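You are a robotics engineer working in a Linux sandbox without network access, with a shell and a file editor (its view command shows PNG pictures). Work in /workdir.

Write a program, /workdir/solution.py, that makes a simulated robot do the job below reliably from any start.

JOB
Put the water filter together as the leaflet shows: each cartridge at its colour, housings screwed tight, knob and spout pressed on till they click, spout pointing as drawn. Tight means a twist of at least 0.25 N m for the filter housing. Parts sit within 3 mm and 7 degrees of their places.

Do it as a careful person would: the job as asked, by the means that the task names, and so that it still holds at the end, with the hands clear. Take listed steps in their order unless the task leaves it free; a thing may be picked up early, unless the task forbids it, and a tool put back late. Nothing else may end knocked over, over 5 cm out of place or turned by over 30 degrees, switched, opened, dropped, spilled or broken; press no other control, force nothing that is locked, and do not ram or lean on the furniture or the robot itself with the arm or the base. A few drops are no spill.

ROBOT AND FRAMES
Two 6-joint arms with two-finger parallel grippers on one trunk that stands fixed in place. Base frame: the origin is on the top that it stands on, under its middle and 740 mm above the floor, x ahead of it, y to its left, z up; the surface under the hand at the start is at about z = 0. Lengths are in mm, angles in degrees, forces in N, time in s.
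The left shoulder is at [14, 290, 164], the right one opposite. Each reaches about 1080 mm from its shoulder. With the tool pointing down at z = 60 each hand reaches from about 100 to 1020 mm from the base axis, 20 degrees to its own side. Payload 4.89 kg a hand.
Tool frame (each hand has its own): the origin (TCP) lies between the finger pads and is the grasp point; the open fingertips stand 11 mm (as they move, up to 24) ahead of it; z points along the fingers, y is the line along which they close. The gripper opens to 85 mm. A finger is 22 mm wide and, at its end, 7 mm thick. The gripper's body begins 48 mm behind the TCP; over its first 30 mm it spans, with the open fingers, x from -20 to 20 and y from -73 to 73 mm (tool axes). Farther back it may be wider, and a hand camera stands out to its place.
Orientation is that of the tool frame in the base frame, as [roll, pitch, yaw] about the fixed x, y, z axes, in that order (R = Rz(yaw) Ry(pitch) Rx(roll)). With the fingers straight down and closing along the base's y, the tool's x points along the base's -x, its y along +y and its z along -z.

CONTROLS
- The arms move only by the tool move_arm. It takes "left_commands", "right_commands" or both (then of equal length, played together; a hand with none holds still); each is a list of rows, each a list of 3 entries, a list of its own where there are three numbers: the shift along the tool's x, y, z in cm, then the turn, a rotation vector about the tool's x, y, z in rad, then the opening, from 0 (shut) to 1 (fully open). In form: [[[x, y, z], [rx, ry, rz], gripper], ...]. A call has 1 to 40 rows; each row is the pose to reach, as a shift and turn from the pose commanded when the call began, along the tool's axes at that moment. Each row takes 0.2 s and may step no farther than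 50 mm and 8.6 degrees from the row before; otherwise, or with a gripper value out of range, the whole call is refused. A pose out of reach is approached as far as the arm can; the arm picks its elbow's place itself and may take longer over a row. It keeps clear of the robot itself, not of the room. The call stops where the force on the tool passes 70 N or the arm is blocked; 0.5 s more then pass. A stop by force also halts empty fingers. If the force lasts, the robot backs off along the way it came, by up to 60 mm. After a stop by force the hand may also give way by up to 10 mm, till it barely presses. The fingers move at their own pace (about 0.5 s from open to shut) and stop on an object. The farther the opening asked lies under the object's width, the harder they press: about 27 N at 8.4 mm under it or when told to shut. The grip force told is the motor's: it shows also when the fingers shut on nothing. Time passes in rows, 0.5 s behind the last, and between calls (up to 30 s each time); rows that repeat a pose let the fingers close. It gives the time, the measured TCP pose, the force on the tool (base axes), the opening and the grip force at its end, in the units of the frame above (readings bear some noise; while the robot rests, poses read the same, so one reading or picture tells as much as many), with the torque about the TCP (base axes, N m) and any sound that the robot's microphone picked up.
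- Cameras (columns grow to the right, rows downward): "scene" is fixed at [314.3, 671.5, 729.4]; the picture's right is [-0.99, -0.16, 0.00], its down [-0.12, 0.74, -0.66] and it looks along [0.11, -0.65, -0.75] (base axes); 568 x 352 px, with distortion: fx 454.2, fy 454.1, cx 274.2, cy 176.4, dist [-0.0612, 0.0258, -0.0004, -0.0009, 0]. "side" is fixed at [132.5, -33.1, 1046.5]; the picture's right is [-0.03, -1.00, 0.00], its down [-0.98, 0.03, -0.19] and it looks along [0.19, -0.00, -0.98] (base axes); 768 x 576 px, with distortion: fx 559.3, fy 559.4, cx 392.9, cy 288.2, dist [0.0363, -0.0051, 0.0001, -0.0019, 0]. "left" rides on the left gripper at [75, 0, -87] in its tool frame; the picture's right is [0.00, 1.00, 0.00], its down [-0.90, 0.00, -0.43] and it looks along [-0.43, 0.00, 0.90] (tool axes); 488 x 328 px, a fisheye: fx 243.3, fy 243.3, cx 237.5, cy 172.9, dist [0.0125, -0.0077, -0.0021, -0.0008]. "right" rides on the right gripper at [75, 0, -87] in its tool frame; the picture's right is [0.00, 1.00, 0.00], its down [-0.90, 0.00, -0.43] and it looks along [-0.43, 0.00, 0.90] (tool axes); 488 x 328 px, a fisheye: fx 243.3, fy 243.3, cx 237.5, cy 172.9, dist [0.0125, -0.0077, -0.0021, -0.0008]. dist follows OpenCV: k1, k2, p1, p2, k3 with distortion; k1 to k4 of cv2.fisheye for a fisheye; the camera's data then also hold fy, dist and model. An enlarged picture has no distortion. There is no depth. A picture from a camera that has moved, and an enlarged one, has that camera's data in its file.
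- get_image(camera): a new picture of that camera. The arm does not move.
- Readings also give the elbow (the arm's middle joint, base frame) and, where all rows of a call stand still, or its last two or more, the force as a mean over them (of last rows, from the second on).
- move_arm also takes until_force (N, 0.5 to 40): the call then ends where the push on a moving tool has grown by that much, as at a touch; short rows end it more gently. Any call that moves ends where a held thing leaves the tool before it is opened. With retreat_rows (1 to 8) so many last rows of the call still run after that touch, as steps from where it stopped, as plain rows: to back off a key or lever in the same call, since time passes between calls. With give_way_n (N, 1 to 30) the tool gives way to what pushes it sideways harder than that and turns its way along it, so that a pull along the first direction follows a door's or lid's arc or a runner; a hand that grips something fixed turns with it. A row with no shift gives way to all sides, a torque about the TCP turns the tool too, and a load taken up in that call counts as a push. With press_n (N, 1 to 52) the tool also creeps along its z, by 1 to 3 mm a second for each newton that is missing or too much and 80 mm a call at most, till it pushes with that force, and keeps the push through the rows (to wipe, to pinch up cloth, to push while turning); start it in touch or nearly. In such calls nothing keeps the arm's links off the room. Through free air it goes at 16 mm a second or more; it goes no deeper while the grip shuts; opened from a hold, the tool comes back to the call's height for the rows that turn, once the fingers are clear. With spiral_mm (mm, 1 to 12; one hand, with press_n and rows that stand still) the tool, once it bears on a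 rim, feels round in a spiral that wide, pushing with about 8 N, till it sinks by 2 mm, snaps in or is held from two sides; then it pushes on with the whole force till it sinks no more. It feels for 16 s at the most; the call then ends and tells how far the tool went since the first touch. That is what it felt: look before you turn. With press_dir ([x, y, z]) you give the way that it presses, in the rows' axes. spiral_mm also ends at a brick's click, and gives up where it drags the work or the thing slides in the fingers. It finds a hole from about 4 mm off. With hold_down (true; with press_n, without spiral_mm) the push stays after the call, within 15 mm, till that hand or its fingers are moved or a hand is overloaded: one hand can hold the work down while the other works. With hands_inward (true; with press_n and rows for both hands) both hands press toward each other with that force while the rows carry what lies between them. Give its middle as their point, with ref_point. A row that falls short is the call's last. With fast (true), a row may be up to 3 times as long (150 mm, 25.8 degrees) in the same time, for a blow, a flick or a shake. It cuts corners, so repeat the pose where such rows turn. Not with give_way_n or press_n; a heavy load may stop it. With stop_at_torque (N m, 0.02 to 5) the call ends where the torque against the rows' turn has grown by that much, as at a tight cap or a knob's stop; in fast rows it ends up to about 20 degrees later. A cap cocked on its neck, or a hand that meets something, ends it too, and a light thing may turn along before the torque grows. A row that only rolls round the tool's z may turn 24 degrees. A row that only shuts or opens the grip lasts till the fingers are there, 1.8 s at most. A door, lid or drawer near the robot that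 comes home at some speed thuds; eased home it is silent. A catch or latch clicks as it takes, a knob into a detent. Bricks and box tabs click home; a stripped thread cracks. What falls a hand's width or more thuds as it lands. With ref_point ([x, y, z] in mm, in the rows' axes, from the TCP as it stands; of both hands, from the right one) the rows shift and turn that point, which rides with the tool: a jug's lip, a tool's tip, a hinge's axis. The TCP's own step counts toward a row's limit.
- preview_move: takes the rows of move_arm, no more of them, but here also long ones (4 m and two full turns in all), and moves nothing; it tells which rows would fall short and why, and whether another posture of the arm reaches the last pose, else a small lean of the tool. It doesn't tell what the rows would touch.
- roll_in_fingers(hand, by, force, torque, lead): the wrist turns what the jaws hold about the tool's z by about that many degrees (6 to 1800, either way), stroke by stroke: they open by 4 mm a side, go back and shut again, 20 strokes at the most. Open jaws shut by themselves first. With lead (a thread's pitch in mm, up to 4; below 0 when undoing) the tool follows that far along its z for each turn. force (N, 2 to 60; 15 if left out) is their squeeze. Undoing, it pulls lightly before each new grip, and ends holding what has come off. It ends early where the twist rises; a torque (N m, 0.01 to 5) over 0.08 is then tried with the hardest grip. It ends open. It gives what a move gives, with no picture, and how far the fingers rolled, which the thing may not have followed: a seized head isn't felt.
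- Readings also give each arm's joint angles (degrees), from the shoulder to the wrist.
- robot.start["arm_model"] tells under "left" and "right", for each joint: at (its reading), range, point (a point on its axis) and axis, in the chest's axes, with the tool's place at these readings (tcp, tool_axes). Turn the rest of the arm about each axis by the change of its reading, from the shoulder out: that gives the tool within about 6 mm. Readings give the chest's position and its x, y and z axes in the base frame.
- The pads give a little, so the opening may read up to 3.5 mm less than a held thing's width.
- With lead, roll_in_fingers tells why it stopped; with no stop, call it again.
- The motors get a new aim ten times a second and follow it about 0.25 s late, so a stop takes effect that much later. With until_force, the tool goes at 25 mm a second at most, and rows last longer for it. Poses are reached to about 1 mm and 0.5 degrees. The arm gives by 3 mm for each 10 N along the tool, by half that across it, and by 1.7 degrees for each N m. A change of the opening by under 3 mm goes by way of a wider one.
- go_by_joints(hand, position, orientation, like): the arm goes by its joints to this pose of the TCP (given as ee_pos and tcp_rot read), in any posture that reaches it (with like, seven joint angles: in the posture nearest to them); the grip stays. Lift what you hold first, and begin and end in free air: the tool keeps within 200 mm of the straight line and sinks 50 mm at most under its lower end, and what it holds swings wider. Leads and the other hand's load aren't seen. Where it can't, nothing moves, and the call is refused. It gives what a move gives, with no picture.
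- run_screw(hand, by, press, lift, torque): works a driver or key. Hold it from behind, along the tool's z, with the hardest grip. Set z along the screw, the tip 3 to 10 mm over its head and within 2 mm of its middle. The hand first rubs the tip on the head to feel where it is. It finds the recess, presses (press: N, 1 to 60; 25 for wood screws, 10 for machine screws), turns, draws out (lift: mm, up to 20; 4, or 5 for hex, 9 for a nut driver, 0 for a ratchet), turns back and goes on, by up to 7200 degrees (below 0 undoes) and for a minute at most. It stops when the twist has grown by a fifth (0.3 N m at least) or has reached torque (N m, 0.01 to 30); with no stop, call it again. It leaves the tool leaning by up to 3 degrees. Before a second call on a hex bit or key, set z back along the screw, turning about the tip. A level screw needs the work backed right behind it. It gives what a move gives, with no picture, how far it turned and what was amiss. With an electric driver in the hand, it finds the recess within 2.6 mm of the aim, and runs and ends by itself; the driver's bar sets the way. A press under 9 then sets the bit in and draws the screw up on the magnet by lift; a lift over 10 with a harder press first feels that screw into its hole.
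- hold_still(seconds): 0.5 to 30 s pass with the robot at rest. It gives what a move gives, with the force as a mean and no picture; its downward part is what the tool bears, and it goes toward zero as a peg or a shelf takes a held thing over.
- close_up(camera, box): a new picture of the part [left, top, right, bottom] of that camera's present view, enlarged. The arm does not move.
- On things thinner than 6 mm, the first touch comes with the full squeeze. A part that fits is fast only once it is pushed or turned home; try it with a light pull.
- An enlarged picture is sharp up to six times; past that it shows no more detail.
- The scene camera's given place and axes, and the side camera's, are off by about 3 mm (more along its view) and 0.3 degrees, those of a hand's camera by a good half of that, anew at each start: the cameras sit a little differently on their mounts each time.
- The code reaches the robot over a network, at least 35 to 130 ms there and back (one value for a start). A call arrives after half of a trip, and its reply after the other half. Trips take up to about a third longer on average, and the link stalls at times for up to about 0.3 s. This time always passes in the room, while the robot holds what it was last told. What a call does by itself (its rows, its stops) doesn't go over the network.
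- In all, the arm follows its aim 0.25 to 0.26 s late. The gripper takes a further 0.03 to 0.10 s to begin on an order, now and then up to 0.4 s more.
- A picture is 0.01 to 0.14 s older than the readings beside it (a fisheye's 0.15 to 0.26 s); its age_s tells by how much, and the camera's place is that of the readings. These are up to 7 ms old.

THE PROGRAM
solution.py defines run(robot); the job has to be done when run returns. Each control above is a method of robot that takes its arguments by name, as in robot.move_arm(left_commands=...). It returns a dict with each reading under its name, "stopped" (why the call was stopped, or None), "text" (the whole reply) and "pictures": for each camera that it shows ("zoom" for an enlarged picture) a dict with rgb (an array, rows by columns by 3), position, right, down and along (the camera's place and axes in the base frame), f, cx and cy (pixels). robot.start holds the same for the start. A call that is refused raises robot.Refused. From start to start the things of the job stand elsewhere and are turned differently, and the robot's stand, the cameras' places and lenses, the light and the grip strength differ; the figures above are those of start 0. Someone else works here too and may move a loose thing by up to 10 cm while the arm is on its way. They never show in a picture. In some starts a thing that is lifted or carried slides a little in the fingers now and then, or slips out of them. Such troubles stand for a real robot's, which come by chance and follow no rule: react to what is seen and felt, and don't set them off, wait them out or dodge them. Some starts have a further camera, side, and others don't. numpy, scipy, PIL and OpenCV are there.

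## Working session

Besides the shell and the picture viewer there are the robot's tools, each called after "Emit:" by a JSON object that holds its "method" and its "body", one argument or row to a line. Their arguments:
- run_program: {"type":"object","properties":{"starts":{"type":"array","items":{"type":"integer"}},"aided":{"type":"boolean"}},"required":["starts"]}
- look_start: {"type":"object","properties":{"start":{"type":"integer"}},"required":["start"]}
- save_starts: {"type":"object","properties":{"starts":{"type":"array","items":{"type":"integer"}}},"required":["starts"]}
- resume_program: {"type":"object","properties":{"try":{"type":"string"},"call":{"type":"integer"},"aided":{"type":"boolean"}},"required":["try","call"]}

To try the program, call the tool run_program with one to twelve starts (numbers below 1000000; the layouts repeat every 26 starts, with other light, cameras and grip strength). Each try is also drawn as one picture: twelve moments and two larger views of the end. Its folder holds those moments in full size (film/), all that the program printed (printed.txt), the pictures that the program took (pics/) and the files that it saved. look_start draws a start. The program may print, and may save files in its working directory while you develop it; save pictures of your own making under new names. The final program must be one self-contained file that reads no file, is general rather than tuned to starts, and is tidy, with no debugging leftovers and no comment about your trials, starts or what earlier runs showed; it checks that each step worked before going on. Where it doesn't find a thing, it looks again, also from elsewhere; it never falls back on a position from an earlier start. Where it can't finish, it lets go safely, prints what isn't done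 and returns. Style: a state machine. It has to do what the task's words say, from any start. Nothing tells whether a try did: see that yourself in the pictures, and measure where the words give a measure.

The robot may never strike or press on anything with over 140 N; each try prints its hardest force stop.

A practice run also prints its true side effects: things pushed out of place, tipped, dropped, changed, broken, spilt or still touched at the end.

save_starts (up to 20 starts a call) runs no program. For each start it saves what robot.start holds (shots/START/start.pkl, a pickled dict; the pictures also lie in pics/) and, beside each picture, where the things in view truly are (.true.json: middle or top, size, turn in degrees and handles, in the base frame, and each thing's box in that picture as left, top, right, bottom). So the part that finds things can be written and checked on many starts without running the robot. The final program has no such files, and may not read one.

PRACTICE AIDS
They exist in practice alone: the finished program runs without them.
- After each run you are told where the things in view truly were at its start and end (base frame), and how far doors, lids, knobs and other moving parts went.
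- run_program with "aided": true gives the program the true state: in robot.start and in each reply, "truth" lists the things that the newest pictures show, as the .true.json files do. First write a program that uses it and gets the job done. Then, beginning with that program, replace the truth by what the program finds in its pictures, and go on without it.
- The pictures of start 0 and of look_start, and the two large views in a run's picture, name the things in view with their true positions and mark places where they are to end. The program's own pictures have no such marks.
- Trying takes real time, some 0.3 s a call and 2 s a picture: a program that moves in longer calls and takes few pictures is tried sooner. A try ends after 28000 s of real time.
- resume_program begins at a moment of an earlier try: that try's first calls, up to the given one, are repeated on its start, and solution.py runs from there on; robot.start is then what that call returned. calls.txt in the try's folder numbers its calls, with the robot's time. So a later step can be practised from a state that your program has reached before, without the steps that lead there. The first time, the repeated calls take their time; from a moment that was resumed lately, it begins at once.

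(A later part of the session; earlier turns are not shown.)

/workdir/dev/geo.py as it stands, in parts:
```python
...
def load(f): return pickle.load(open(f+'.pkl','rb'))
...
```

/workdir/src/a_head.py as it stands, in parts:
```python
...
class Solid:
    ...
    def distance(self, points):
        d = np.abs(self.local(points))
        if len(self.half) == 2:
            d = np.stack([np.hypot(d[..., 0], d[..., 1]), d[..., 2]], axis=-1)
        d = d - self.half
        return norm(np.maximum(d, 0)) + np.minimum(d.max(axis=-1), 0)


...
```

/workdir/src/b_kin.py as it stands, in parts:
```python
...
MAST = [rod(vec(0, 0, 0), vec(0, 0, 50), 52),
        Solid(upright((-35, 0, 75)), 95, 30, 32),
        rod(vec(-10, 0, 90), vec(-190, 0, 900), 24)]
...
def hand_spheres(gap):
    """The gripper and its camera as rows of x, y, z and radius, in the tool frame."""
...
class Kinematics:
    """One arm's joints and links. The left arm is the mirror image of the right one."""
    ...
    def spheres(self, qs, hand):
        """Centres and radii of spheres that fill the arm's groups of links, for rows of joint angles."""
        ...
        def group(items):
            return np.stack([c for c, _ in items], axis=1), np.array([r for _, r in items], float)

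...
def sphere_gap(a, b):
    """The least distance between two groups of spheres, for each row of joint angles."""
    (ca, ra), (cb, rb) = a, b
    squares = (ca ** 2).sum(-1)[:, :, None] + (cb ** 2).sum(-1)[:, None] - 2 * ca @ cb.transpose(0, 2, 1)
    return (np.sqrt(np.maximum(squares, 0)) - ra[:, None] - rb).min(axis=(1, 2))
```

Emit:
{"method": "run_program", "body": {
  "starts": [0]
}}

```text
start 0: the program ran to its end; ended at 32 s after 203 calls; force stops 0; side effects: none; picture: runs/011_start0/film.png
truly, at the start (base frame, mm): filter seal middle [230.0, 134.0, 20.0], turned 110.0 degrees; sediment cartridge middle [355.0, 342.0, 45.0], turned 109.0 degrees; filter seal middle [256.0, 64.0, 20.0], turned 110.0 degrees; carbon cartridge middle [513.0, 152.0, 45.0], turned 80.0 degrees; filter seal middle [281.0, -7.0, 20.0], turned 110.0 degrees; mineral cartridge middle [368.0, 237.0, 45.0], turned -97.0 degrees; filter housing middle [257.0, -235.0, 59.0], turned 13.0 degrees; filter housing middle [266.0, -335.0, 59.0], turned -7.0 degrees; filter housing middle [368.0, -203.0, 59.0], turned -31.0 degrees; filter spout middle [448.0, -347.0, 101.0], turned -60.0 degrees; filter tap knob middle [292.0, -147.0, 12.0], turned -73.0 degrees; water filter leaflet middle [661.0, 55.0, 133.0], turned -91.0 degrees; spout holder middle [433.0, -322.0, 23.0], turned -85.0 degrees; water filter base middle [413.0, 30.0, 32.0], turned -90.0 degrees; tall plate hoop middle [506.0, -580.0, 64.0], turned -90.0 degrees; tall plate hoop middle [464.0, -580.0, 64.0], turned -90.0 degrees
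truly, at the end (base frame, mm): filter seal middle [230.0, 134.0, 20.0], turned 110.0 degrees; sediment cartridge middle [355.0, 342.0, 45.0], turned 109.0 degrees; filter seal middle [256.0, 64.0, 20.0], turned 110.0 degrees; carbon cartridge middle [513.0, 152.0, 45.0], turned 80.0 degrees; filter seal middle [281.0, -7.0, 20.0], turned 110.0 degrees; mineral cartridge middle [368.0, 237.0, 45.0], turned -97.0 degrees; filter housing middle [257.0, -235.0, 59.0], turned 13.0 degrees; filter housing middle [266.0, -335.0, 59.0], turned -7.0 degrees; filter housing middle [368.0, -203.0, 59.0], turned -31.0 degrees; filter spout middle [448.0, -347.0, 101.0], turned -60.0 degrees; filter tap knob middle [292.0, -147.0, 12.0], turned -73.0 degrees; water filter base middle [413.0, 30.0, 32.0], turned -90.0 degrees; spout holder middle [433.0, -322.0, 23.0], turned -85.0 degrees; water filter leaflet middle [661.0, 55.0, 133.0], turned -91.0 degrees; seal board middle [256.0, 64.0, 9.0], turned -70.0 degrees
[44.9, -20.2, 0.0, 60.2, 40.2, 89.8, 0.1] 
[14.9, -10.0, 0.0, 100.2, 90.2, 89.9, -0.2] 
[20.5, -10.1, 0.0, 105.7, 95.5, 90.1, 20.5]
```

```bash
cd /workdir && ls -la . src dev runs | head -80 && cat src/a_head.py
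```

```text
.:
total 48
drwxr-xr-x  8 agent agent  4096 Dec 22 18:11 .
drwxr-xr-x 22 root  root   4096 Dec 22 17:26 ..
drwxr-xr-x  2 agent agent  4096 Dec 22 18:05 dev
drwxr-xr-x  2 agent agent  4096 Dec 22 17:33 pics
drwxr-xr-x 11 agent agent  4096 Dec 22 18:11 runs
drwxr-xr-x 31 agent agent  4096 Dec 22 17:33 shots
-rw-r--r--  1 agent agent 11391 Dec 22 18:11 solution.py
drwxr-xr-x  2 agent agent  4096 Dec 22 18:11 src
drwxr-xr-x  3 agent agent  4096 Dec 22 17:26 start0

dev:
total 32
drwxr-xr-x 2 agent agent 4096 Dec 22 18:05 .
drwxr-xr-x 8 agent agent 4096 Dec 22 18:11 ..
-rw-r--r-- 1 agent agent  842 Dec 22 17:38 geo.py
-rw-r--r-- 1 agent agent  805 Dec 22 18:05 kin0.py
-rw-r--r-- 1 agent agent  837 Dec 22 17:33 lay.py
-rw-r--r-- 1 agent agent 2950 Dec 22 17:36 lib0.py
-rw-r--r-- 1 agent agent 3599 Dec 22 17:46 lib1.py
-rw-r--r-- 1 agent agent  803 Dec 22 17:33 mont.py

runs:
total 44
drwxr-xr-x 11 agent agent 4096 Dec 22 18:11 .
drwxr-xr-x  8 agent agent 4096 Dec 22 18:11 ..
drwxr-xr-x  4 agent agent 4096 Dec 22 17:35 003_start0
drwxr-xr-x  4 agent agent 4096 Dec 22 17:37 004_start0
drwxr-xr-x  4 agent agent 4096 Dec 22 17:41 005_start0
drwxr-xr-x  4 agent agent 4096 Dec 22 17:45 006_start0
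drwxr-xr-x  4 agent agent 4096 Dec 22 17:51 007_start0
drwxr-xr-x  4 agent agent 4096 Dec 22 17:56 008_start0
drwxr-xr-x  4 agent agent 4096 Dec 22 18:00 009_start0
drwxr-xr-x  4 agent agent 4096 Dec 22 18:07 010_start0
drwxr-xr-x  4 agent agent 4096 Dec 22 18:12 011_start0

src:
total 20
drwxr-xr-x 2 agent agent 4096 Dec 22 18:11 .
drwxr-xr-x 8 agent agent 4096 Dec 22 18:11 ..
-rw-r--r-- 1 agent agent 3488 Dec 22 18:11 a_head.py
-rw-r--r-- 1 agent agent 6028 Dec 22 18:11 b_kin.py
"""Assemble the water filter: seals, cartridges, housings, knob and spout, in the leaflet's order.

Everything is located with the hand cameras, by fitting the outlines of the known parts to the
pictures. A small planner chooses the arm and the grasp, and a state machine takes one part at a
time from finding it to checking its seat. Lengths are in mm, angles in degrees.
"""
from dataclasses import dataclass
from itertools import product

import cv2
import numpy as np
from scipy.optimize import least_squares
from scipy.spatial.transform import Rotation

# ---------------------------------------------------------------------------------------------
# Geometry
# ---------------------------------------------------------------------------------------------

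X, Y, UP = np.eye(3)
TOOL_DOWN = np.diag([-1.0, 1.0, -1.0])


def vec(*values):
    return np.array(values, float)


def norm(v):
    return np.linalg.norm(v, axis=-1)


def unit(v):
    return v / np.maximum(norm(v), 1e-9)[..., None]


def turn(axis, degrees):
    return Rotation.from_rotvec(np.radians(degrees) * axis).as_matrix()


def turn_vector(matrix):
    return Rotation.from_matrix(matrix).as_rotvec()


def turn_angle(matrix):
    return np.degrees(norm(turn_vector(matrix)))


def turn_onto(a, b):
    """The smallest rotation that takes direction a to direction b."""
    axis = np.cross(a, b)
    angle = np.degrees(np.arctan2(norm(axis), a @ b))
    return turn(unit(axis) if norm(axis) > 1e-9 else X, angle)


def heading(v):
    return np.degrees(np.arctan2(v[1], v[0]))


def wrap(degrees):
    return (degrees + 180) % 360 - 180


def circle(radius, z, count=48):
    a = np.linspace(0, 2 * np.pi, count, endpoint=False)
    return np.stack([radius * np.cos(a), radius * np.sin(a), np.full(count, z)], axis=1)


def corners(xs, ys, zs):
    return np.array(list(product(xs, ys, zs)), float)


class Pose:
    """A frame: its origin p and its axes, the columns of R."""

    def __init__(self, p=(0, 0, 0), R=np.eye(3)):
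        self.p, self.R = np.array(p, float), R

    def __matmul__(self, other):
        return Pose(self(other.p), self.R @ other.R)

    def __call__(self, points):
        return np.asarray(points) @ self.R.T + self.p

    def inverse(self):
        return Pose(-self.R.T @ self.p, self.R.T)

    def shifted(self, shift):
        return Pose(self.p + shift, self.R)

    def raised(self, height):
        return self.shifted(height * UP)

    @property
    def axis(self):
        return self.R[:, 2]

    @property
    def tilt(self):
        return np.degrees(np.arccos(np.clip(self.R[2, 2], -1, 1)))


def upright(point, yaw=0):
    return Pose(point, turn(UP, yaw))


def tool_pose(point, yaw, lean=0):
    """The tool pointing down, leaning about its closing line and then turned about the vertical."""
    return Pose(point, turn(UP, yaw) @ turn(Y, -lean) @ TOOL_DOWN)


class Solid:
    """A box (three half sizes) or a cylinder (radius and half length) about a pose."""

    def __init__(self, pose, *half):
        self.local, self.half = pose.inverse(), np.array(half, float)

    def distance(self, points):
        d = np.abs(self.local(points))
        if len(self.half) == 2:
            d = np.stack([np.hypot(d[..., 0], d[..., 1]), d[..., 2]], axis=-1)
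        d = d - self.half
        return norm(np.maximum(d, 0)) + np.minimum(d.max(axis=-1), 0)


def rod(a, b, radius):
    return Solid(Pose((a + b) / 2, turn_onto(UP, unit(b - a))), radius, norm(b - a) / 2)
```

```bash
cd /workdir && cat src/b_kin.py && cat dev/lib1.py && cat solution.py | tail -80
```

```text
# ---------------------------------------------------------------------------------------------
# The robot's shape
# ---------------------------------------------------------------------------------------------

SHOULDER_Z, UPPER_ARM, FOREARM, WRIST_SIDE, WRIST_LINK, TOOL_LENGTH = 164, 425, 392, 134, 100, 242
JOINT_LOW = vec(-168, -93, 8, -64, 22, -171)
JOINT_HIGH = vec(168, 110, 162, 271, 158, 171)
FULL_GAP = 85
CAMERA = Pose((75, 0, -87), turn(Y, -25.55) @ turn(UP, 90))
MAST = [rod(vec(0, 0, 0), vec(0, 0, 50), 52),
        Solid(upright((-35, 0, 75)), 95, 30, 32),
        rod(vec(-10, 0, 90), vec(-190, 0, 900), 24)]


def fingertip(gap):
    """How far the fingertips stand ahead of the TCP."""
    return np.sqrt(57.2 ** 2 - (gap / 2 - 5) ** 2) - 32.6


def hand_spheres(gap):
    """The gripper and its camera as rows of x, y, z and radius, in the tool frame."""
    half, tip = gap / 2, fingertip(gap)
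    finger = [(x, half + 3.5, tip - 3.5, 3.5) for x in (-8, 0, 8)]
    finger += [(x, half + 5, tip - 12, 5.5) for x in (-6, 6)]
    finger += [(x, half + 7, tip - back, 7.5) for x in (-4.5, 4.5) for back in (22, 33)]
    finger += [(x, half + out, tip - 50, 12) for x in (-6, 6) for out in (8, 22)]
    finger += [(0, 39 + half / 2, tip - 72, 16), (0, 54 + half / 8, tip - 91, 16),
               (0, 20, -68, 21), (0, 28, -92, 21)]
    body = [(0, 0, z, 41) for z in (-125, -155, -185)]
    body += [(-42, 0, -100, 23), (55, 0, -112, 14), (82, 0, -97, 24)]
    return np.array(finger + [(x, -y, z, r) for x, y, z, r in finger] + body)


class Kinematics:
    """One arm's joints and links. The left arm is the mirror image of the right one."""

    def __init__(self, side, base):
        self.mirror = vec(1, 1 if side == "right" else -1, 1)
        self.base = vec(base[0], base[1], 0)

    def joints(self, pose):
        """The elbow-up joint angles for a tool pose, or None where it is out of reach."""
        R = pose.R * np.outer(self.mirror, self.mirror)
        wrist = self.mirror * (pose.p - self.base) - TOOL_LENGTH * R[:, 2]
        radius = np.hypot(wrist[0], wrist[1])
        if radius <= WRIST_SIDE:
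            return None
        pan = np.arctan2(wrist[1], wrist[0]) - np.arcsin(WRIST_SIDE / radius)
        out, side = vec(np.cos(pan), np.sin(pan), 0), vec(-np.sin(pan), np.cos(pan), 0)
        link = unit(np.cross(R[:, 2], side))
        ahead, above = (wrist - WRIST_LINK * link) @ out, wrist[2] - WRIST_LINK * link[2] - SHOULDER_Z
        cosine = (ahead ** 2 + above ** 2 - UPPER_ARM ** 2 - FOREARM ** 2) / (2 * UPPER_ARM * FOREARM)
        if abs(cosine) > 1:
            return None
        elbow = np.arccos(cosine)
        lift = np.arctan2(ahead, above) - np.arctan2(FOREARM * np.sin(elbow), UPPER_ARM + FOREARM * cosine)
        roll = np.arctan2(R[:, 2] @ np.cross(R[:, 0], link), -link @ R[:, 0])
        return np.degrees([pan, lift, elbow, lift + elbow + np.arctan2(link[2], link @ out),
                           np.arccos(R[:, 2] @ side), roll])

    def reach(self, pose):
        """Like joints, but also None where a joint would be near its end."""
        q = self.joints(pose)
        return q if q is not None and np.all((q > JOINT_LOW) & (q < JOINT_HIGH)) else None

    def chain(self, qs):
        """For rows of joint angles: the axes and joints of the arm, and the tool's place and axes."""
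        pan, lift, elbow, pitch, swing, roll = np.radians(np.atleast_2d(qs)).T[:, :, None]
        out, side = np.cos(pan) * X + np.sin(pan) * Y, np.cos(pan) * Y - np.sin(pan) * X
        bend, slope = lift + elbow, pitch - lift - elbow
        joint2 = SHOULDER_Z * UP + 0 * out
        joint3 = joint2 + UPPER_ARM * (np.sin(lift) * out + np.cos(lift) * UP)
        joint4 = joint3 + FOREARM * (np.sin(bend) * out + np.cos(bend) * UP)
        link = np.cos(slope) * out + np.sin(slope) * UP
        z = np.cos(swing) * side + np.sin(swing) * np.cross(side, link)
        x = -np.cos(roll) * link - np.sin(roll) * np.cross(z, link)
        m = self.mirror
        side, link, x, z = m * side, m * link, m * x, m * z
        joints = [self.base + m * joint for joint in (joint2, joint3, joint4)]
        tcp = joints[2] + WRIST_SIDE * side + WRIST_LINK * link + TOOL_LENGTH * z
        return side, link, joints, tcp, np.stack([x, np.cross(z, x), z], axis=-1)

    def poses(self, qs):
        return [Pose(p, R) for p, R in zip(*self.chain(qs)[3:])]

    def spheres(self, qs, hand):
        """Centres and radii of spheres that fill the arm's groups of links, for rows of joint angles."""
        side, link, (shoulder, elbow, wrist), tcp, R = self.chain(qs)
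        corner = wrist + WRIST_SIDE * side

        def row(a, b, radius, count):
            return [(a + (b - a) * t, radius) for t in np.linspace(0, 1, count)]

        def group(items):
            return np.stack([c for c, _ in items], axis=1), np.array([r for _, r in items], float)

        return {
            "shoulder": group(row(shoulder - 130 * UP, shoulder + 10 * UP, 66, 4)
                              + row(shoulder + 50 * side, shoulder + 158 * side, 60, 4)),
            "upper arm": group(row(shoulder + 138 * side, elbow + 138 * side, 52, 11)
                               + row(elbow + 27 * side, elbow + 147 * side, 58, 4)),
            "forearm": group(row(elbow + 7 * side, wrist + 7 * side, 42, 11)
                             + row(wrist - 13 * side, wrist + 70 * side, 42, 3)),
            "wrist": group(row(corner - 10 * link, corner + 60 * link, 42, 3)
                           + row(tcp - 262 * R[..., 2], tcp - 215 * R[..., 2], 42, 2)),
            "hand": (tcp[:, None] + np.einsum("nij,kj->nki", R, hand[:, :3]), hand[:, 3]),
        }


def sphere_gap(a, b):
    """The least distance between two groups of spheres, for each row of joint angles."""
    (ca, ra), (cb, rb) = a, b
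    squares = (ca ** 2).sum(-1)[:, :, None] + (cb ** 2).sum(-1)[:, None] - 2 * ca @ cb.transpose(0, 2, 1)
    return (np.sqrt(np.maximum(squares, 0)) - ra[:, None] - rb).min(axis=(1, 2))


import numpy as np, cv2, time, pickle
from scipy.spatial.transform import Rotation as Rot
np.set_printoptions(precision=2,suppress=True)
def rpy(a): return Rot.from_euler('xyz',a,degrees=True).as_matrix()
DOWN=rpy([180,0,180])
def Rz(a): return Rot.from_euler('z',a,degrees=True).as_matrix()
def Ry(a): return Rot.from_euler('y',a,degrees=True).as_matrix()
def Rx(a): return Rot.from_euler('x',a,degrees=True).as_matrix()
STD=('time_s','left_','right_','chest ','left joints','right joints')
def extra(rep): return ' | '.join(l for l in rep['text'].split('\n') if not l.startswith(STD))
class Arm:
    def __init__(s,robot,side):
        s.r=robot; s.side=side; s.sync(robot.start); s.g=min(1,robot.start[side+'_finger_gap']/85)
    def sync(s,rep):
        s.last=rep; s.p=np.array(rep[s.side+'_ee_pos'],float); s.R=rpy(rep[s.side+'_tcp_rot'])
    def show(s,tag,rep):
        k=s.side
        print(tag,'got',rep[k+'_ee_pos'],rep[k+'_tcp_rot'],'F',rep[k+'_ft_force'],'M',rep[k+'_moment'],'gap',rep[k+'_finger_gap'],rep[k+'_gripper_force'],'t',rep['time_s'],extra(rep).replace('the force on the tool changed by as much as was asked; the commanded pose now lies on the row\'s line, as far along as the tool got','touch'))
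    def rows(s,p,R,g,step=40,rstep=8,n=None):
        d=s.R.T@(np.array(p,float)-s.p); rv=Rot.from_matrix(s.R.T@R).as_rotvec()
        n=n or max(1,int(np.ceil(np.linalg.norm(d)/step)),int(np.ceil(np.degrees(np.linalg.norm(rv))/rstep)))
        return [[(d*k/n/10).tolist(),(rv*k/n).tolist(),float(g)] for k in range(1,n+1)]
    def go(s,p=None,R=None,g=None,step=40,rstep=8,hold=0,n=None,quiet=False,**kw):
        p=s.p if p is None else np.array(p,float); R=s.R if R is None else R; g=s.g if g is None else g
        rows=s.rows(p,R,g,step,rstep,n); rows+= [rows[-1]]*hold
        rep=s.r.move_arm(**{s.side+'_commands':rows},**kw)
        s.g=g; s.sync(rep)
        if not quiet: s.show(f'{s.side[0]} {np.round(p,1)} {kw or ""}',rep)
        return rep
    def fine(s,p,R,tol=0.3,n=4,**kw):
        for i in range(n):
            s.go(p,R,quiet=True,**kw)
            if np.linalg.norm(s.p-p)<tol: break
        s.show(f'{s.side[0]} fine{i+1} {np.round(p,1)}',s.last)
    def call(s,name,**kw):
        rep=getattr(s.r,name)(**kw); s.sync(rep); s.show(f'{name} {kw}',rep); return rep
def save(pic,name):
    cv2.imwrite(name+'.png',pic['rgb'][:,:,::-1]); pickle.dump(pic,open(name+'.pkl','wb'))
CAMP=np.array([75,0,-87.]); 
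CAMR=np.array([[0,1,0],[-0.9022,0,-0.4313],[-0.4313,0,0.9022]]).T
KF=dict(f=243.3,fy=243.3,cx=237.5,cy=172.9,dist=[0.0125,-0.0077,-0.0021,-0.0008])
def fish(pc,k=KF):
    r=np.hypot(pc[0],pc[1]); th=np.arctan2(r,pc[2]); d=k['dist']
    td=th*(1+d[0]*th**2+d[1]*th**4+d[2]*th**6+d[3]*th**8)
    return np.array([k['cx']+k['f']*td*pc[0]/max(r,1e-9),k['cy']+k['fy']*td*pc[1]/max(r,1e-9)])
def zoom(arm,P,size,name):
    pc=CAMR.T@(arm.R.T@(np.array(P)-arm.p)-CAMP)
    u=fish(pc); h=max(243*size/2/np.linalg.norm(pc),20)
    H,W=328,488
    box=[int(max(0,u[0]-h)),int(max(0,u[1]-h)),int(min(W,u[0]+h)),int(min(H,u[1]+h))]
    r=arm.r.close_up(camera=arm.side,box=box)
    save(r['pictures']['zoom'],name); return r['pictures']['zoom']
def snap(arm,name):
    p=arm.r.get_image(camera=arm.side)['pictures'][arm.side]; save(p,name); return p
def view(arm,P,dist,elev,az=0,off=0):
    e=np.radians(elev); d=Rz(az)@np.array([np.cos(e),0,-np.sin(e)])
    R=Rz(az)@Ry(elev-off-64.45)@DOWN
    c=np.array(P)-dist*d
    arm.go(c-R@CAMP,R,hold=3)
def truth(rep,name): return [(t['centre'],t['yaw'],t['tilt']) for t in rep.get('truth',[]) if name in t['name']]

    def chain(self, qs):
        """For rows of joint angles: the axes and joints of the arm, and the tool's place and axes."""
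        pan, lift, elbow, pitch, swing, roll = np.radians(np.atleast_2d(qs)).T[:, :, None]
        out, side = np.cos(pan) * X + np.sin(pan) * Y, np.cos(pan) * Y - np.sin(pan) * X
        bend, slope = lift + elbow, pitch - lift - elbow
        joint2 = SHOULDER_Z * UP + 0 * out
        joint3 = joint2 + UPPER_ARM * (np.sin(lift) * out + np.cos(lift) * UP)
        joint4 = joint3 + FOREARM * (np.sin(bend) * out + np.cos(bend) * UP)
        link = np.cos(slope) * out + np.sin(slope) * UP
        z = np.cos(swing) * side + np.sin(swing) * np.cross(side, link)
        x = -np.cos(roll) * link - np.sin(roll) * np.cross(z, link)
        m = self.mirror
        side, link, x, z = m * side, m * link, m * x, m * z
        joints = [self.base + m * joint for joint in (joint2, joint3, joint4)]
        tcp = joints[2] + WRIST_SIDE * side + WRIST_LINK * link + TOOL_LENGTH * z
        return side, link, joints, tcp, np.stack([x, np.cross(z, x), z], axis=-1)

    def poses(self, qs):
        return [Pose(p, R) for p, R in zip(*self.chain(qs)[3:])]

    def spheres(self, qs, hand):
        """Centres and radii of spheres that fill the arm's groups of links, for rows of joint angles."""
        side, link, (shoulder, elbow, wrist), tcp, R = self.chain(qs)
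        corner = wrist + WRIST_SIDE * side

        def row(a, b, radius, count):
            return [(a + (b - a) * t, radius) for t in np.linspace(0, 1, count)]

        def group(items):
            return np.stack([c for c, _ in items], axis=1), np.array([r for _, r in items], float)

        return {
            "shoulder": group(row(shoulder - 130 * UP, shoulder + 10 * UP, 66, 4)
                              + row(shoulder + 50 * side, shoulder + 158 * side, 60, 4)),
            "upper arm": group(row(shoulder + 138 * side, elbow + 138 * side, 52, 11)
                               + row(elbow + 27 * side, elbow + 147 * side, 58, 4)),
            "forearm": group(row(elbow + 7 * side, wrist + 7 * side, 42, 11)
                             + row(wrist - 13 * side, wrist + 70 * side, 42, 3)),
            "wrist": group(row(corner - 10 * link, corner + 60 * link, 42, 3)
                           + row(tcp - 262 * R[..., 2], tcp - 215 * R[..., 2], 42, 2)),
            "hand": (tcp[:, None] + np.einsum("nij,kj->nki", R, hand[:, :3]), hand[:, 3]),
        }


def sphere_gap(a, b):
    """The least distance between two groups of spheres, for each row of joint angles."""
    (ca, ra), (cb, rb) = a, b
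    squares = (ca ** 2).sum(-1)[:, :, None] + (cb ** 2).sum(-1)[:, None] - 2 * ca @ cb.transpose(0, 2, 1)
    return (np.sqrt(np.maximum(squares, 0)) - ra[:, None] - rb).min(axis=(1, 2))


import re,pickle
def run(robot):
    s=robot.start; rng=np.random.default_rng(0); log=[]
    K={k:Kinematics(k,s['arm_model'][k]['point'][0]) for k in('left','right')}
    def cur(r,k): return Pose(r[k+'_ee_pos'],Rotation.from_euler('xyz',r[k+'_tcp_rot'],degrees=True).as_matrix())
    def rows(P0,poses,g): return [[((P0.inverse()@P).p/10).tolist(),turn_vector((P0.inverse()@P).R).tolist(),g] for P in poses]
    def jgo(k,q,g=1):
        nonlocal s
        P0=cur(s,k); q0=K[k].joints(P0)
        s=robot.move_arm(**{k+'_commands':rows(P0,K[k].poses(np.linspace(q0,q,31)[1:]),g)}); print(s[k+'_joint angles'],s['text'][-300:] if 'out of' in s['text'] else '')
    jgo('right',vec(45,-20,60,40,90,0)); jgo('left',vec(15,-10,100,90,90,0),0.6)
    for stage in range(3):
        if stage==2: jgo('right',K['right'].joints(tool_pose((400,-150,300),0)))
        P0=cur(s,'left'); q0=K['left'].joints(P0); qo=K['right'].joints(cur(s,'right'))
        n=0
        while n<(90,70,40)[stage]:
            if stage==0: p=vec(60,420,0)+turn(UP,rng.uniform(-80,30))@vec(rng.uniform(120,220),0,rng.uniform(30,250))
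            elif stage==1: p=vec(rng.uniform(-40,80),rng.uniform(-80,80),rng.choice([30,30,60,110,200,350]))
            else: p=vec(rng.uniform(300,500),rng.uniform(-200,-50),rng.uniform(100,500))
            q=K['left'].reach(tool_pose(p,rng.uniform(-180,180),rng.choice([0,0,15,-15,30,-30,45,-45])))
            if q is None: continue
            n+=1
            qm=K['left'].joints(K['left'].poses(q)[0].raised(150))
            qs=np.r_[np.linspace(q0,qm,21)[1:],np.linspace(qm,q,21)[1:]] if stage==1 else np.linspace(q0,q,41)[1:]
            try: r=robot.preview_move(left_commands=rows(P0,K['left'].poses(qs),0.6))
            except robot.Refused as e: print(e); continue
            log.append((stage,qs,qo,r['text']))
    pickle.dump(log,open('log.pkl','wb'))
```

```bash
cd /workdir && cat > dev/cal1.py <<'EOF'
import pickle,re,sys
exec(open('src/a_head.py').read()); exec(open('src/b_kin.py').read())
log=pickle.load(open('runs/011_start0/log.pkl','rb'))
from collections import Counter
print(Counter(re.sub(r'[-\d.]+','#',t[3])[:200] for t in log).most_common(12))
KL=Kinematics('left',(60,420)); KR=Kinematics('right',(60,-420))
hand=hand_spheres(51)
for stage,qs,qo,text in log:
    m=re.search(r'row (\d+)[^:]*: the arm would meet (the robot.s body|the other arm|[^;\n]*)',text)
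    S=KL.spheres(qs,hand)
    selfg=np.min([sphere_gap(S['hand'],S['shoulder']),sphere_gap(S['wrist'],S['shoulder']),sphere_gap(S['hand'],S['upper arm']),sphere_gap(S['wrist'],S['upper arm'])],axis=0)
    selff=sphere_gap(S['hand'],S['forearm'])
    mast=np.min([ (so.distance(c)-r).min(1) for so in MAST for c,r in S.values()],axis=0)
    O=KR.spheres(np.repeat(qo[None],len(qs),0),hand_spheres(85))
    oth=np.min([sphere_gap(a,b) for a in S.values() for b in O.values()],axis=0)
    if m:
        i=int(m.group(1))-1
        print(stage,'FAIL',i,m.group(2)[:20],'self %.0f %.0f fore %.0f mast %.0f %.0f oth %.0f %.0f'%(selfg[i-1],selfg[i],selff[i],mast[i-1],mast[i],oth[i-1],oth[i]))
    elif 'every row' in text:
        if min(selfg.min(),mast.min(),oth.min(),selff.min())<15: print(stage,'ok  self %.0f fore %.0f mast %.0f oth %.0f'%(selfg.min(),selff.min(),mast.min(),oth.min()))
    else: print(stage,'??',text[:150])
EOF
python3 dev/cal1.py | sort | cut -c1-1500 | head -150
```

```text
0 ?? left hand would fall short: row 34, 35, 36, 37, 38, 39, 40 (row 34: joint 6 at its end (1 is at the shoulder); short by 2.0 mm and 58.0 degrees; anoth
0 ?? left hand would fall short: row 39, 40 (row 39: joint 6 at its end (1 is at the shoulder); short by 4.0 mm and 51.0 degrees; another posture of the ar
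0 FAIL 25 the robot's body self 28 17 fore 45 mast 57 52 oth 215 211
0 FAIL 27 the robot's body self 22 13 fore 46 mast 40 37 oth 247 240
0 FAIL 28 the robot's body self 29 19 fore 46 mast -18 -23 oth 261 257
0 FAIL 28 the robot's body self 30 22 fore 49 mast -45 -44 oth 272 258
0 FAIL 29 the robot's body self 18 8 fore 54 mast 16 11 oth 252 246
0 FAIL 29 the robot's body self 24 13 fore 48 mast 51 46 oth 215 211
0 FAIL 30 the robot's body self 27 17 fore 49 mast 185 185 oth 392 396
0 FAIL 30 the robot's body self 29 22 fore 47 mast 208 226 oth 268 279
0 FAIL 31 the robot's body self 17 6 fore 49 mast -2 -12 oth 306 292
0 FAIL 31 the robot's body self 35 25 fore 53 mast 176 178 oth 281 283
0 FAIL 32 the robot's body self 19 10 fore 54 mast 109 122 oth 233 235
0 FAIL 32 the robot's body self 27 17 fore 50 mast 157 154 oth 407 408
0 FAIL 32 the robot's body self 32 23 fore 49 mast 171 168 oth 448 451
0 FAIL 33 the robot's body self 37 28 fore 49 mast -32 -37 oth 255 250
0 FAIL 34 the robot's body self 17 8 fore 49 mast -30 -32 oth 261 259
0 FAIL 34 the robot's body self 21 13 fore 43 mast 190 190 oth 378 382
0 FAIL 34 the robot's body self 27 19 fore 54 mast -11 -15 oth 243 241
0 FAIL 34 the robot's body self 58 49 fore 49 mast 11 5 oth 217 218
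0 FAIL 35 the robot's body self 19 11 fore 49 mast 179 179 oth 386 388
0 FAIL 35 the robot's body self 29 24 fore 46 mast -55 -51 oth 248 237
0 FAIL 36 the robot's body self 21 13 fore 49 mast -51 -59 oth 267 255
0 FAIL 36 the robot's body self 24 16 fore 54 mast 36 31 oth 209 209
0 FAIL 36 the robot's body self 26 18 fore 51 mast 167 165 oth 414 415
0 FAIL 36 the robot's body self 29 21 fore 49 mast 161 158 oth 405 411
0 FAIL 36 the robot's body self 35 28 fore 49 mast -31 -38 oth 274 272
0 FAIL 37 the robot's body self 15 9 fore 42 mast -9 -9 oth 245 242
0 FAIL 37 the robot's body self 16 10 fore 49 mast 144 144 oth 413 420
0 FAIL 37 the robot's body self 16 8 fore 51 mast 61 56 oth 210 209
0 FAIL 37 the robot's body self 20 15 fore 49 mast -29 -37 oth 289 288
0 FAIL 37 the robot's body self 22 14 fore 49 mast -56 -54 oth 255 244
0 FAIL 37 the robot's body self 23 16 fore 51 mast 161 164 oth 271 273
0 FAIL 37 the robot's body self 59 50 fore 42 mast 165 163 oth 426 431
0 FAIL 38 the robot's body self 17 9 fore 49 mast 150 167 oth 258 269
0 FAIL 38 the robot's body self 23 19 fore 49 mast -22 -26 oth 251 250
0 FAIL 38 the robot's body self 27 20 fore 48 mast 41 34 oth 316 312
0 FAIL 38 the robot's body self 29 20 fore 49 mast -50 -53 oth 271 260
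0 FAIL 38 the robot's body self 32 24 fore 45 mast 186 187 oth 383 387
0 FAIL 38 the robot's body self 42 32 fore 49 mast 87 85 oth 234 229
0 FAIL 39 the robot's body self 14 7 fore 48 mast 137 138 oth 415 420
0 FAIL 39 the robot's body self 16 7 fore 49 mast 180 181 oth 448 451
0 FAIL 39 the robot's body self 23 16 fore 49 mast 184 184 oth 390 393
0 FAIL 39 the robot's body self 25 17 fore 46 mast 35 33 oth 218 215
0 FAIL 39 the robot's body self 26 19 fore 43 mast 191 191 oth 417 422
0 FAIL 39 the robot's body self 29 22 fore 49 mast 22 21 oth 212 214
0 FAIL 39 the robot's body self 47 39 fore 37 mast 26 19 oth 292 289
0 ok  self 11 fore 49 mast 169 oth 265
0 ok  self 25 fore 49 mast 7 oth 305
1 ?? left hand would fall short: row 16, 17, 18, 19, 20, 21, 22, 23, 24, 25, 26, 27, 28, 29, 30, 31, 32, 33, 34, 35, 36, 37, 38, 39, 40 (row 16: joint 6 at
1 ?? left hand would fall short: row 16, 17, 18, 19, 20, 21, 22, 23, 24, 25, 26, 27, 28, 29, 30, 31, 32, 33, 34, 35, 36, 37, 38, 39, 40 (row 16: joint 6 at
1 ?? left hand would fall short: row 17, 18, 19, 20, 21, 22, 23, 24, 25, 26, 27, 28, 29, 30, 31, 32, 33, 34, 35, 36, 37, 38, 39, 40 (row 17: joint 6 at its
1 ?? left hand would fall short: row 17, 18, 19, 20, 21, 22, 23, 24, 25, 26, 27, 28, 29, 30, 31, 32, 33, 34, 35, 36, 37, 38, 39, 40 (row 17: joint 6 at its
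1 ?? left hand would fall short: row 17, 18, 19, 20, 21, 22, 23, 24, 25, 26, 27, 28, 29, 30, 31, 32, 33, 34, 35, 36, 37, 38, 39, 40 (row 17: joint 6 at its
1 ?? left hand would fall short: row 19, 20, 21, 22, 23, 24, 25, 26, 27, 28, 29, 30, 31, 32, 33, 34, 35, 36, 37, 38, 39, 40 (row 19: joint 6 at its end (1 
1 ?? left hand would fall short: row 19, 20, 21, 22, 23, 24, 25, 26, 27, 28, 29, 30, 31, 32, 33, 34, 35, 36, 37, 38, 39, 40 (row 19: joint 6 at its end (1 
1 ?? left hand would fall short: row 20, 21, 22, 23, 24, 25, 26, 27, 28, 29, 30, 31, 32, 33, 34, 35, 36, 37, 38, 39, 40 (row 20: joint 6 at its end (1 is a
1 ?? left hand would fall short: row 20, 21, 22, 23, 24, 25, 26, 27, 28, 29, 30, 31, 32, 33, 34, 35, 36, 37, 38, 39, 40 (row 20: joint 6 at its end (1 is a
1 FAIL 15 the robot's body self 230 224 fore 32 mast 4 -30 oth 199 186
1 FAIL 15 the robot's body self 256 254 fore 33 mast 1 -22 oth 171 198
1 FAIL 15 the robot's body self 276 275 fore 34 mast 10 -15 oth 125 151
1 FAIL 16 the other arm self 284 285 fore 54 mast 132 107 oth 67 47
1 FAIL 16 the robot's body self 254 251 fore 49 mast 10 -13 oth 130 140
1 FAIL 17 the robot's body self 236 231 fore 42 mast 12 -9 oth 177 197
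1 FAIL 17 the robot's body self 238 233 fore 36 mast 6 -18 oth 179 199
1 FAIL 17 the robot's body self 272 271 fore 42 mast -10 -13 oth 115 139
1 FAIL 17 the robot's body self 282 282 fore 43 mast 23 -4 oth 114 131
1 FAIL 17 the robot's body self 283 283 fore 39 mast 21 -9 oth 120 124
1 FAIL 17 the robot's body self 283 283 fore 43 mast 11 -11 oth 98 118
1 FAIL 18 the robot's body self 237 233 fore 49 mast 21 -2 oth 162 174
1 FAIL 18 the robot's body self 246 243 fore 44 mast -1 -27 oth 146 164
1 FAIL 18 the robot's body self 275 275 fore 44 mast 4 -24 oth 129 154
1 FAIL 18 the robot's body self 282 282 fore 46 mast 9 -11 oth 112 119
1 FAIL 18 the robot's body self 282 282 fore 49 mast 35 9 oth 64 77
1 FAIL 19 the robot's body self 143 132 fore 49 mast 14 -6 oth 231 229
1 FAIL 19 the robot's body self 215 209 fore 55 mast 7 -14 oth 187 185
1 FAIL 19 the robot's body self 217 212 fore 59 mast 23 -2 oth 221 223
1 FAIL 19 the robot's body self 220 215 fore 55 mast 27 1 oth 188 194
1 FAIL 19 the robot's body self 241 239 fore 55 mast 18 -5 oth 165 172
1 FAIL 19 the robot's body self 259 257 fore 61 mast 14 -8 oth 157 158
1 FAIL 19 the robot's body self 282 282 fore 55 mast 5 -13 oth 60 61
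1 FAIL 19 the robot's body self 283 283 fore 28 mast -2 -30 oth 86 91
1 FAIL 19 the robot's body self 283 283 fore 49 mast -10 -31 oth 116 132
1 FAIL 20 the robot's body self 262 260 fore 46 mast -1 -2 oth 152 148
1 FAIL 21 the robot's body self 205 202 fore 49 mast 5 3 oth 213 217
1 FAIL 21 the robot's body self 282 282 fore 39 mast 2 2 oth 112 108
1 FAIL 21 the robot's body self 82 80 fore 53 mast 0 -1 oth 215 213
1 FAIL 23 the robot's body self 160 158 fore 66 mast 3 2 oth 274 271
1 FAIL 23 the robot's body self 181 177 fore 49 mast -3 -5 oth 252 256
1 FAIL 25 the robot's body self 184 180 fore 50 mast 3 1 oth 265 268
1 FAIL 27 the robot's body self 282 282 fore 42 mast -7 -8 oth 83 86
1 FAIL 29 the robot's body self 240 238 fore 47 mast -19 -24 oth 193 192
1 FAIL 31 the robot's body self 169 165 fore 49 mast -5 -4 oth 193 192
1 FAIL 33 the robot's body self 222 220 fore 49 mast -10 -17 oth 159 159
1 FAIL 34 the robot's body self 255 252 fore 45 mast 1 -1 oth 170 175
1 FAIL 35 the robot's body self 158 155 fore 67 mast -15 -16 oth 224 227
1 FAIL 36 the robot's body self 273 271 fore 54 mast -11 -12 oth 102 109
1 FAIL 37 the robot's body self 225 222 fore 49 mast 1 -4 oth 143 142
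1 FAIL 37 the robot's body self 259 255 fore 48 mast -7 -9 oth 169 175
1 FAIL 38 the robot's body self 153 150 fore 58 mast -2 -8 oth 181 182
1 FAIL 38 the robot's body self 282 282 fore 49 mast 0 -2 oth 117 119
1 ok  self 132 fore 50 mast -13 oth 249
1 ok  self 186 fore 49 mast 1 oth 137
1 ok  self 203 fore 49 mast 7 oth 151
1 ok  self 212 fore 49 mast -12 oth 118
1 ok  self 252 fore 49 mast 13 oth 48
1 ok  self 258 fore 49 mast 12 oth 36
1 ok  self 282 fore 49 mast 12 oth 39
1 ok  self 33 fore 49 mast 14 oth 298
2 FAIL 21 the other arm self 283 283 fore 43 mast 204 201 oth 3 -10
2 FAIL 24 the other arm self 282 282 fore 45 mast 208 205 oth 6 -4
2 FAIL 24 the other arm self 283 283 fore 45 mast 208 206 oth -2 -14
2 FAIL 26 the other arm self 282 282 fore 39 mast 210 207 oth 1 -9
2 FAIL 27 the other arm self 271 268 fore 44 mast 192 189 oth 1 -6
2 FAIL 29 the other arm self 282 282 fore 38 mast 210 208 oth -2 -9
2 FAIL 29 the other arm self 282 282 fore 49 mast 205 202 oth -25 -28
2 FAIL 30 the other arm self 282 282 fore 56 mast 204 202 oth -16 -18
2 FAIL 30 the other arm self 283 283 fore 43 mast 221 219 oth -19 -28
2 FAIL 30 the other arm self 283 283 fore 50 mast 216 218 oth -16 -21
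2 FAIL 31 the other arm self 282 282 fore 49 mast 208 206 oth -31 -34
2 FAIL 32 the other arm self 283 283 fore 49 mast 206 203 oth -11 -18
2 FAIL 33 the other arm self 277 277 fore 55 mast 210 208 oth -6 -8
2 FAIL 33 the other arm self 282 282 fore 49 mast 204 202 oth -10 -20
2 FAIL 33 the other arm self 282 282 fore 49 mast 205 203 oth -46 -47
2 FAIL 33 the other arm self 282 282 fore 52 mast 207 208 oth 6 -1
2 FAIL 33 the other arm self 282 282 fore 53 mast 203 204 oth -6 -9
2 FAIL 33 the other arm self 283 283 fore 49 mast 199 197 oth 4 -3
2 FAIL 34 the other arm self 283 283 fore 38 mast 207 205 oth -22 -20
2 FAIL 36 the other arm self 282 282 fore 38 mast 203 201 oth 5 -2
2 FAIL 36 the other arm self 285 285 fore 48 mast 225 219 oth -9 -2
2 FAIL 38 the other arm self 282 282 fore 49 mast 206 204 oth -20 -27
2 FAIL 38 the other arm self 282 282 fore 67 mast 209 210 oth -39 -46
2 FAIL 39 the other arm self 282 282 fore 49 mast 205 203 oth -20 -22
2 ok  self 237 fore 49 mast 184 oth 13
2 ok  self 250 fore 49 mast 184 oth -13
2 ok  self 255 fore 49 mast 184 oth 14
2 ok  self 267 fore 49 mast 184 oth 3
2 ok  self 280 fore 47 mast 185 oth -34
2 ok  self 282 fore 49 mast 184 oth -22
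2 ok  self 282 fore 49 mast 184 oth -27
2 ok  self 282 fore 49 mast 184 oth -42
2 ok  self 282 fore 49 mast 184 oth -5
2 ok  self 282 fore 49 mast 184 oth 1
2 ok  self 282 fore 49 mast 184 oth 7
2 ok  self 282 fore 49 mast 185 oth -18
2 ok  self 282 fore 49 mast 185 oth -29
2 ok  self 282 fore 49 mast 185 oth -9
2 ok  self 282 fore 49 mast 185 oth 4
[('every row is in reach', 77), ("left hand would fall short: row #, #, # (row #: the arm would meet the robot's body; short by # mm and # degrees; no clear posture reaches the last pose from here; it does with the tool turned by [#, ", 9), ("left hand would fall short: row #, #, #, #, #, #, #, #, #, #, #, #, #, #, #, #, #, #, #, #, # (row #: the arm would meet the robot's body; short by # mm and # degrees; no clear posture reaches the las", 9), ("left hand would fall short: row #, # (row #: the arm would meet the robot's body; short by # mm and # degrees; no clear posture reaches the last pose from here; it does with the tool turned by [#, #, ", 8), ("left hand would fall short: row # (row #: the arm would meet the robot's body; short by # mm and # degrees; no clear posture reaches the last pose from here; it does with the tool turned by [#, #, #] ", 7), ("left hand would fall short: row #, #, #, # (row #: the arm would meet the robot's body; short by # mm and # degrees; no clear posture reaches the last pose from here; it does with the tool turned by [", 6), ("left hand would fall short: row #, #, #, #, #, #, #, #, #, #, #, #, #, #, #, #, #, #, #, #, #, #, # (row #: the arm would meet the robot's body; short by # mm and # degrees; no clear posture reaches t", 6), ("left hand would fall short: row #, #, #, #, #, # (row #: the arm would meet the robot's body; short by # mm and # degrees; no clear posture reaches the last pose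 from here; it does with the tool turne", 5), ("lef
```

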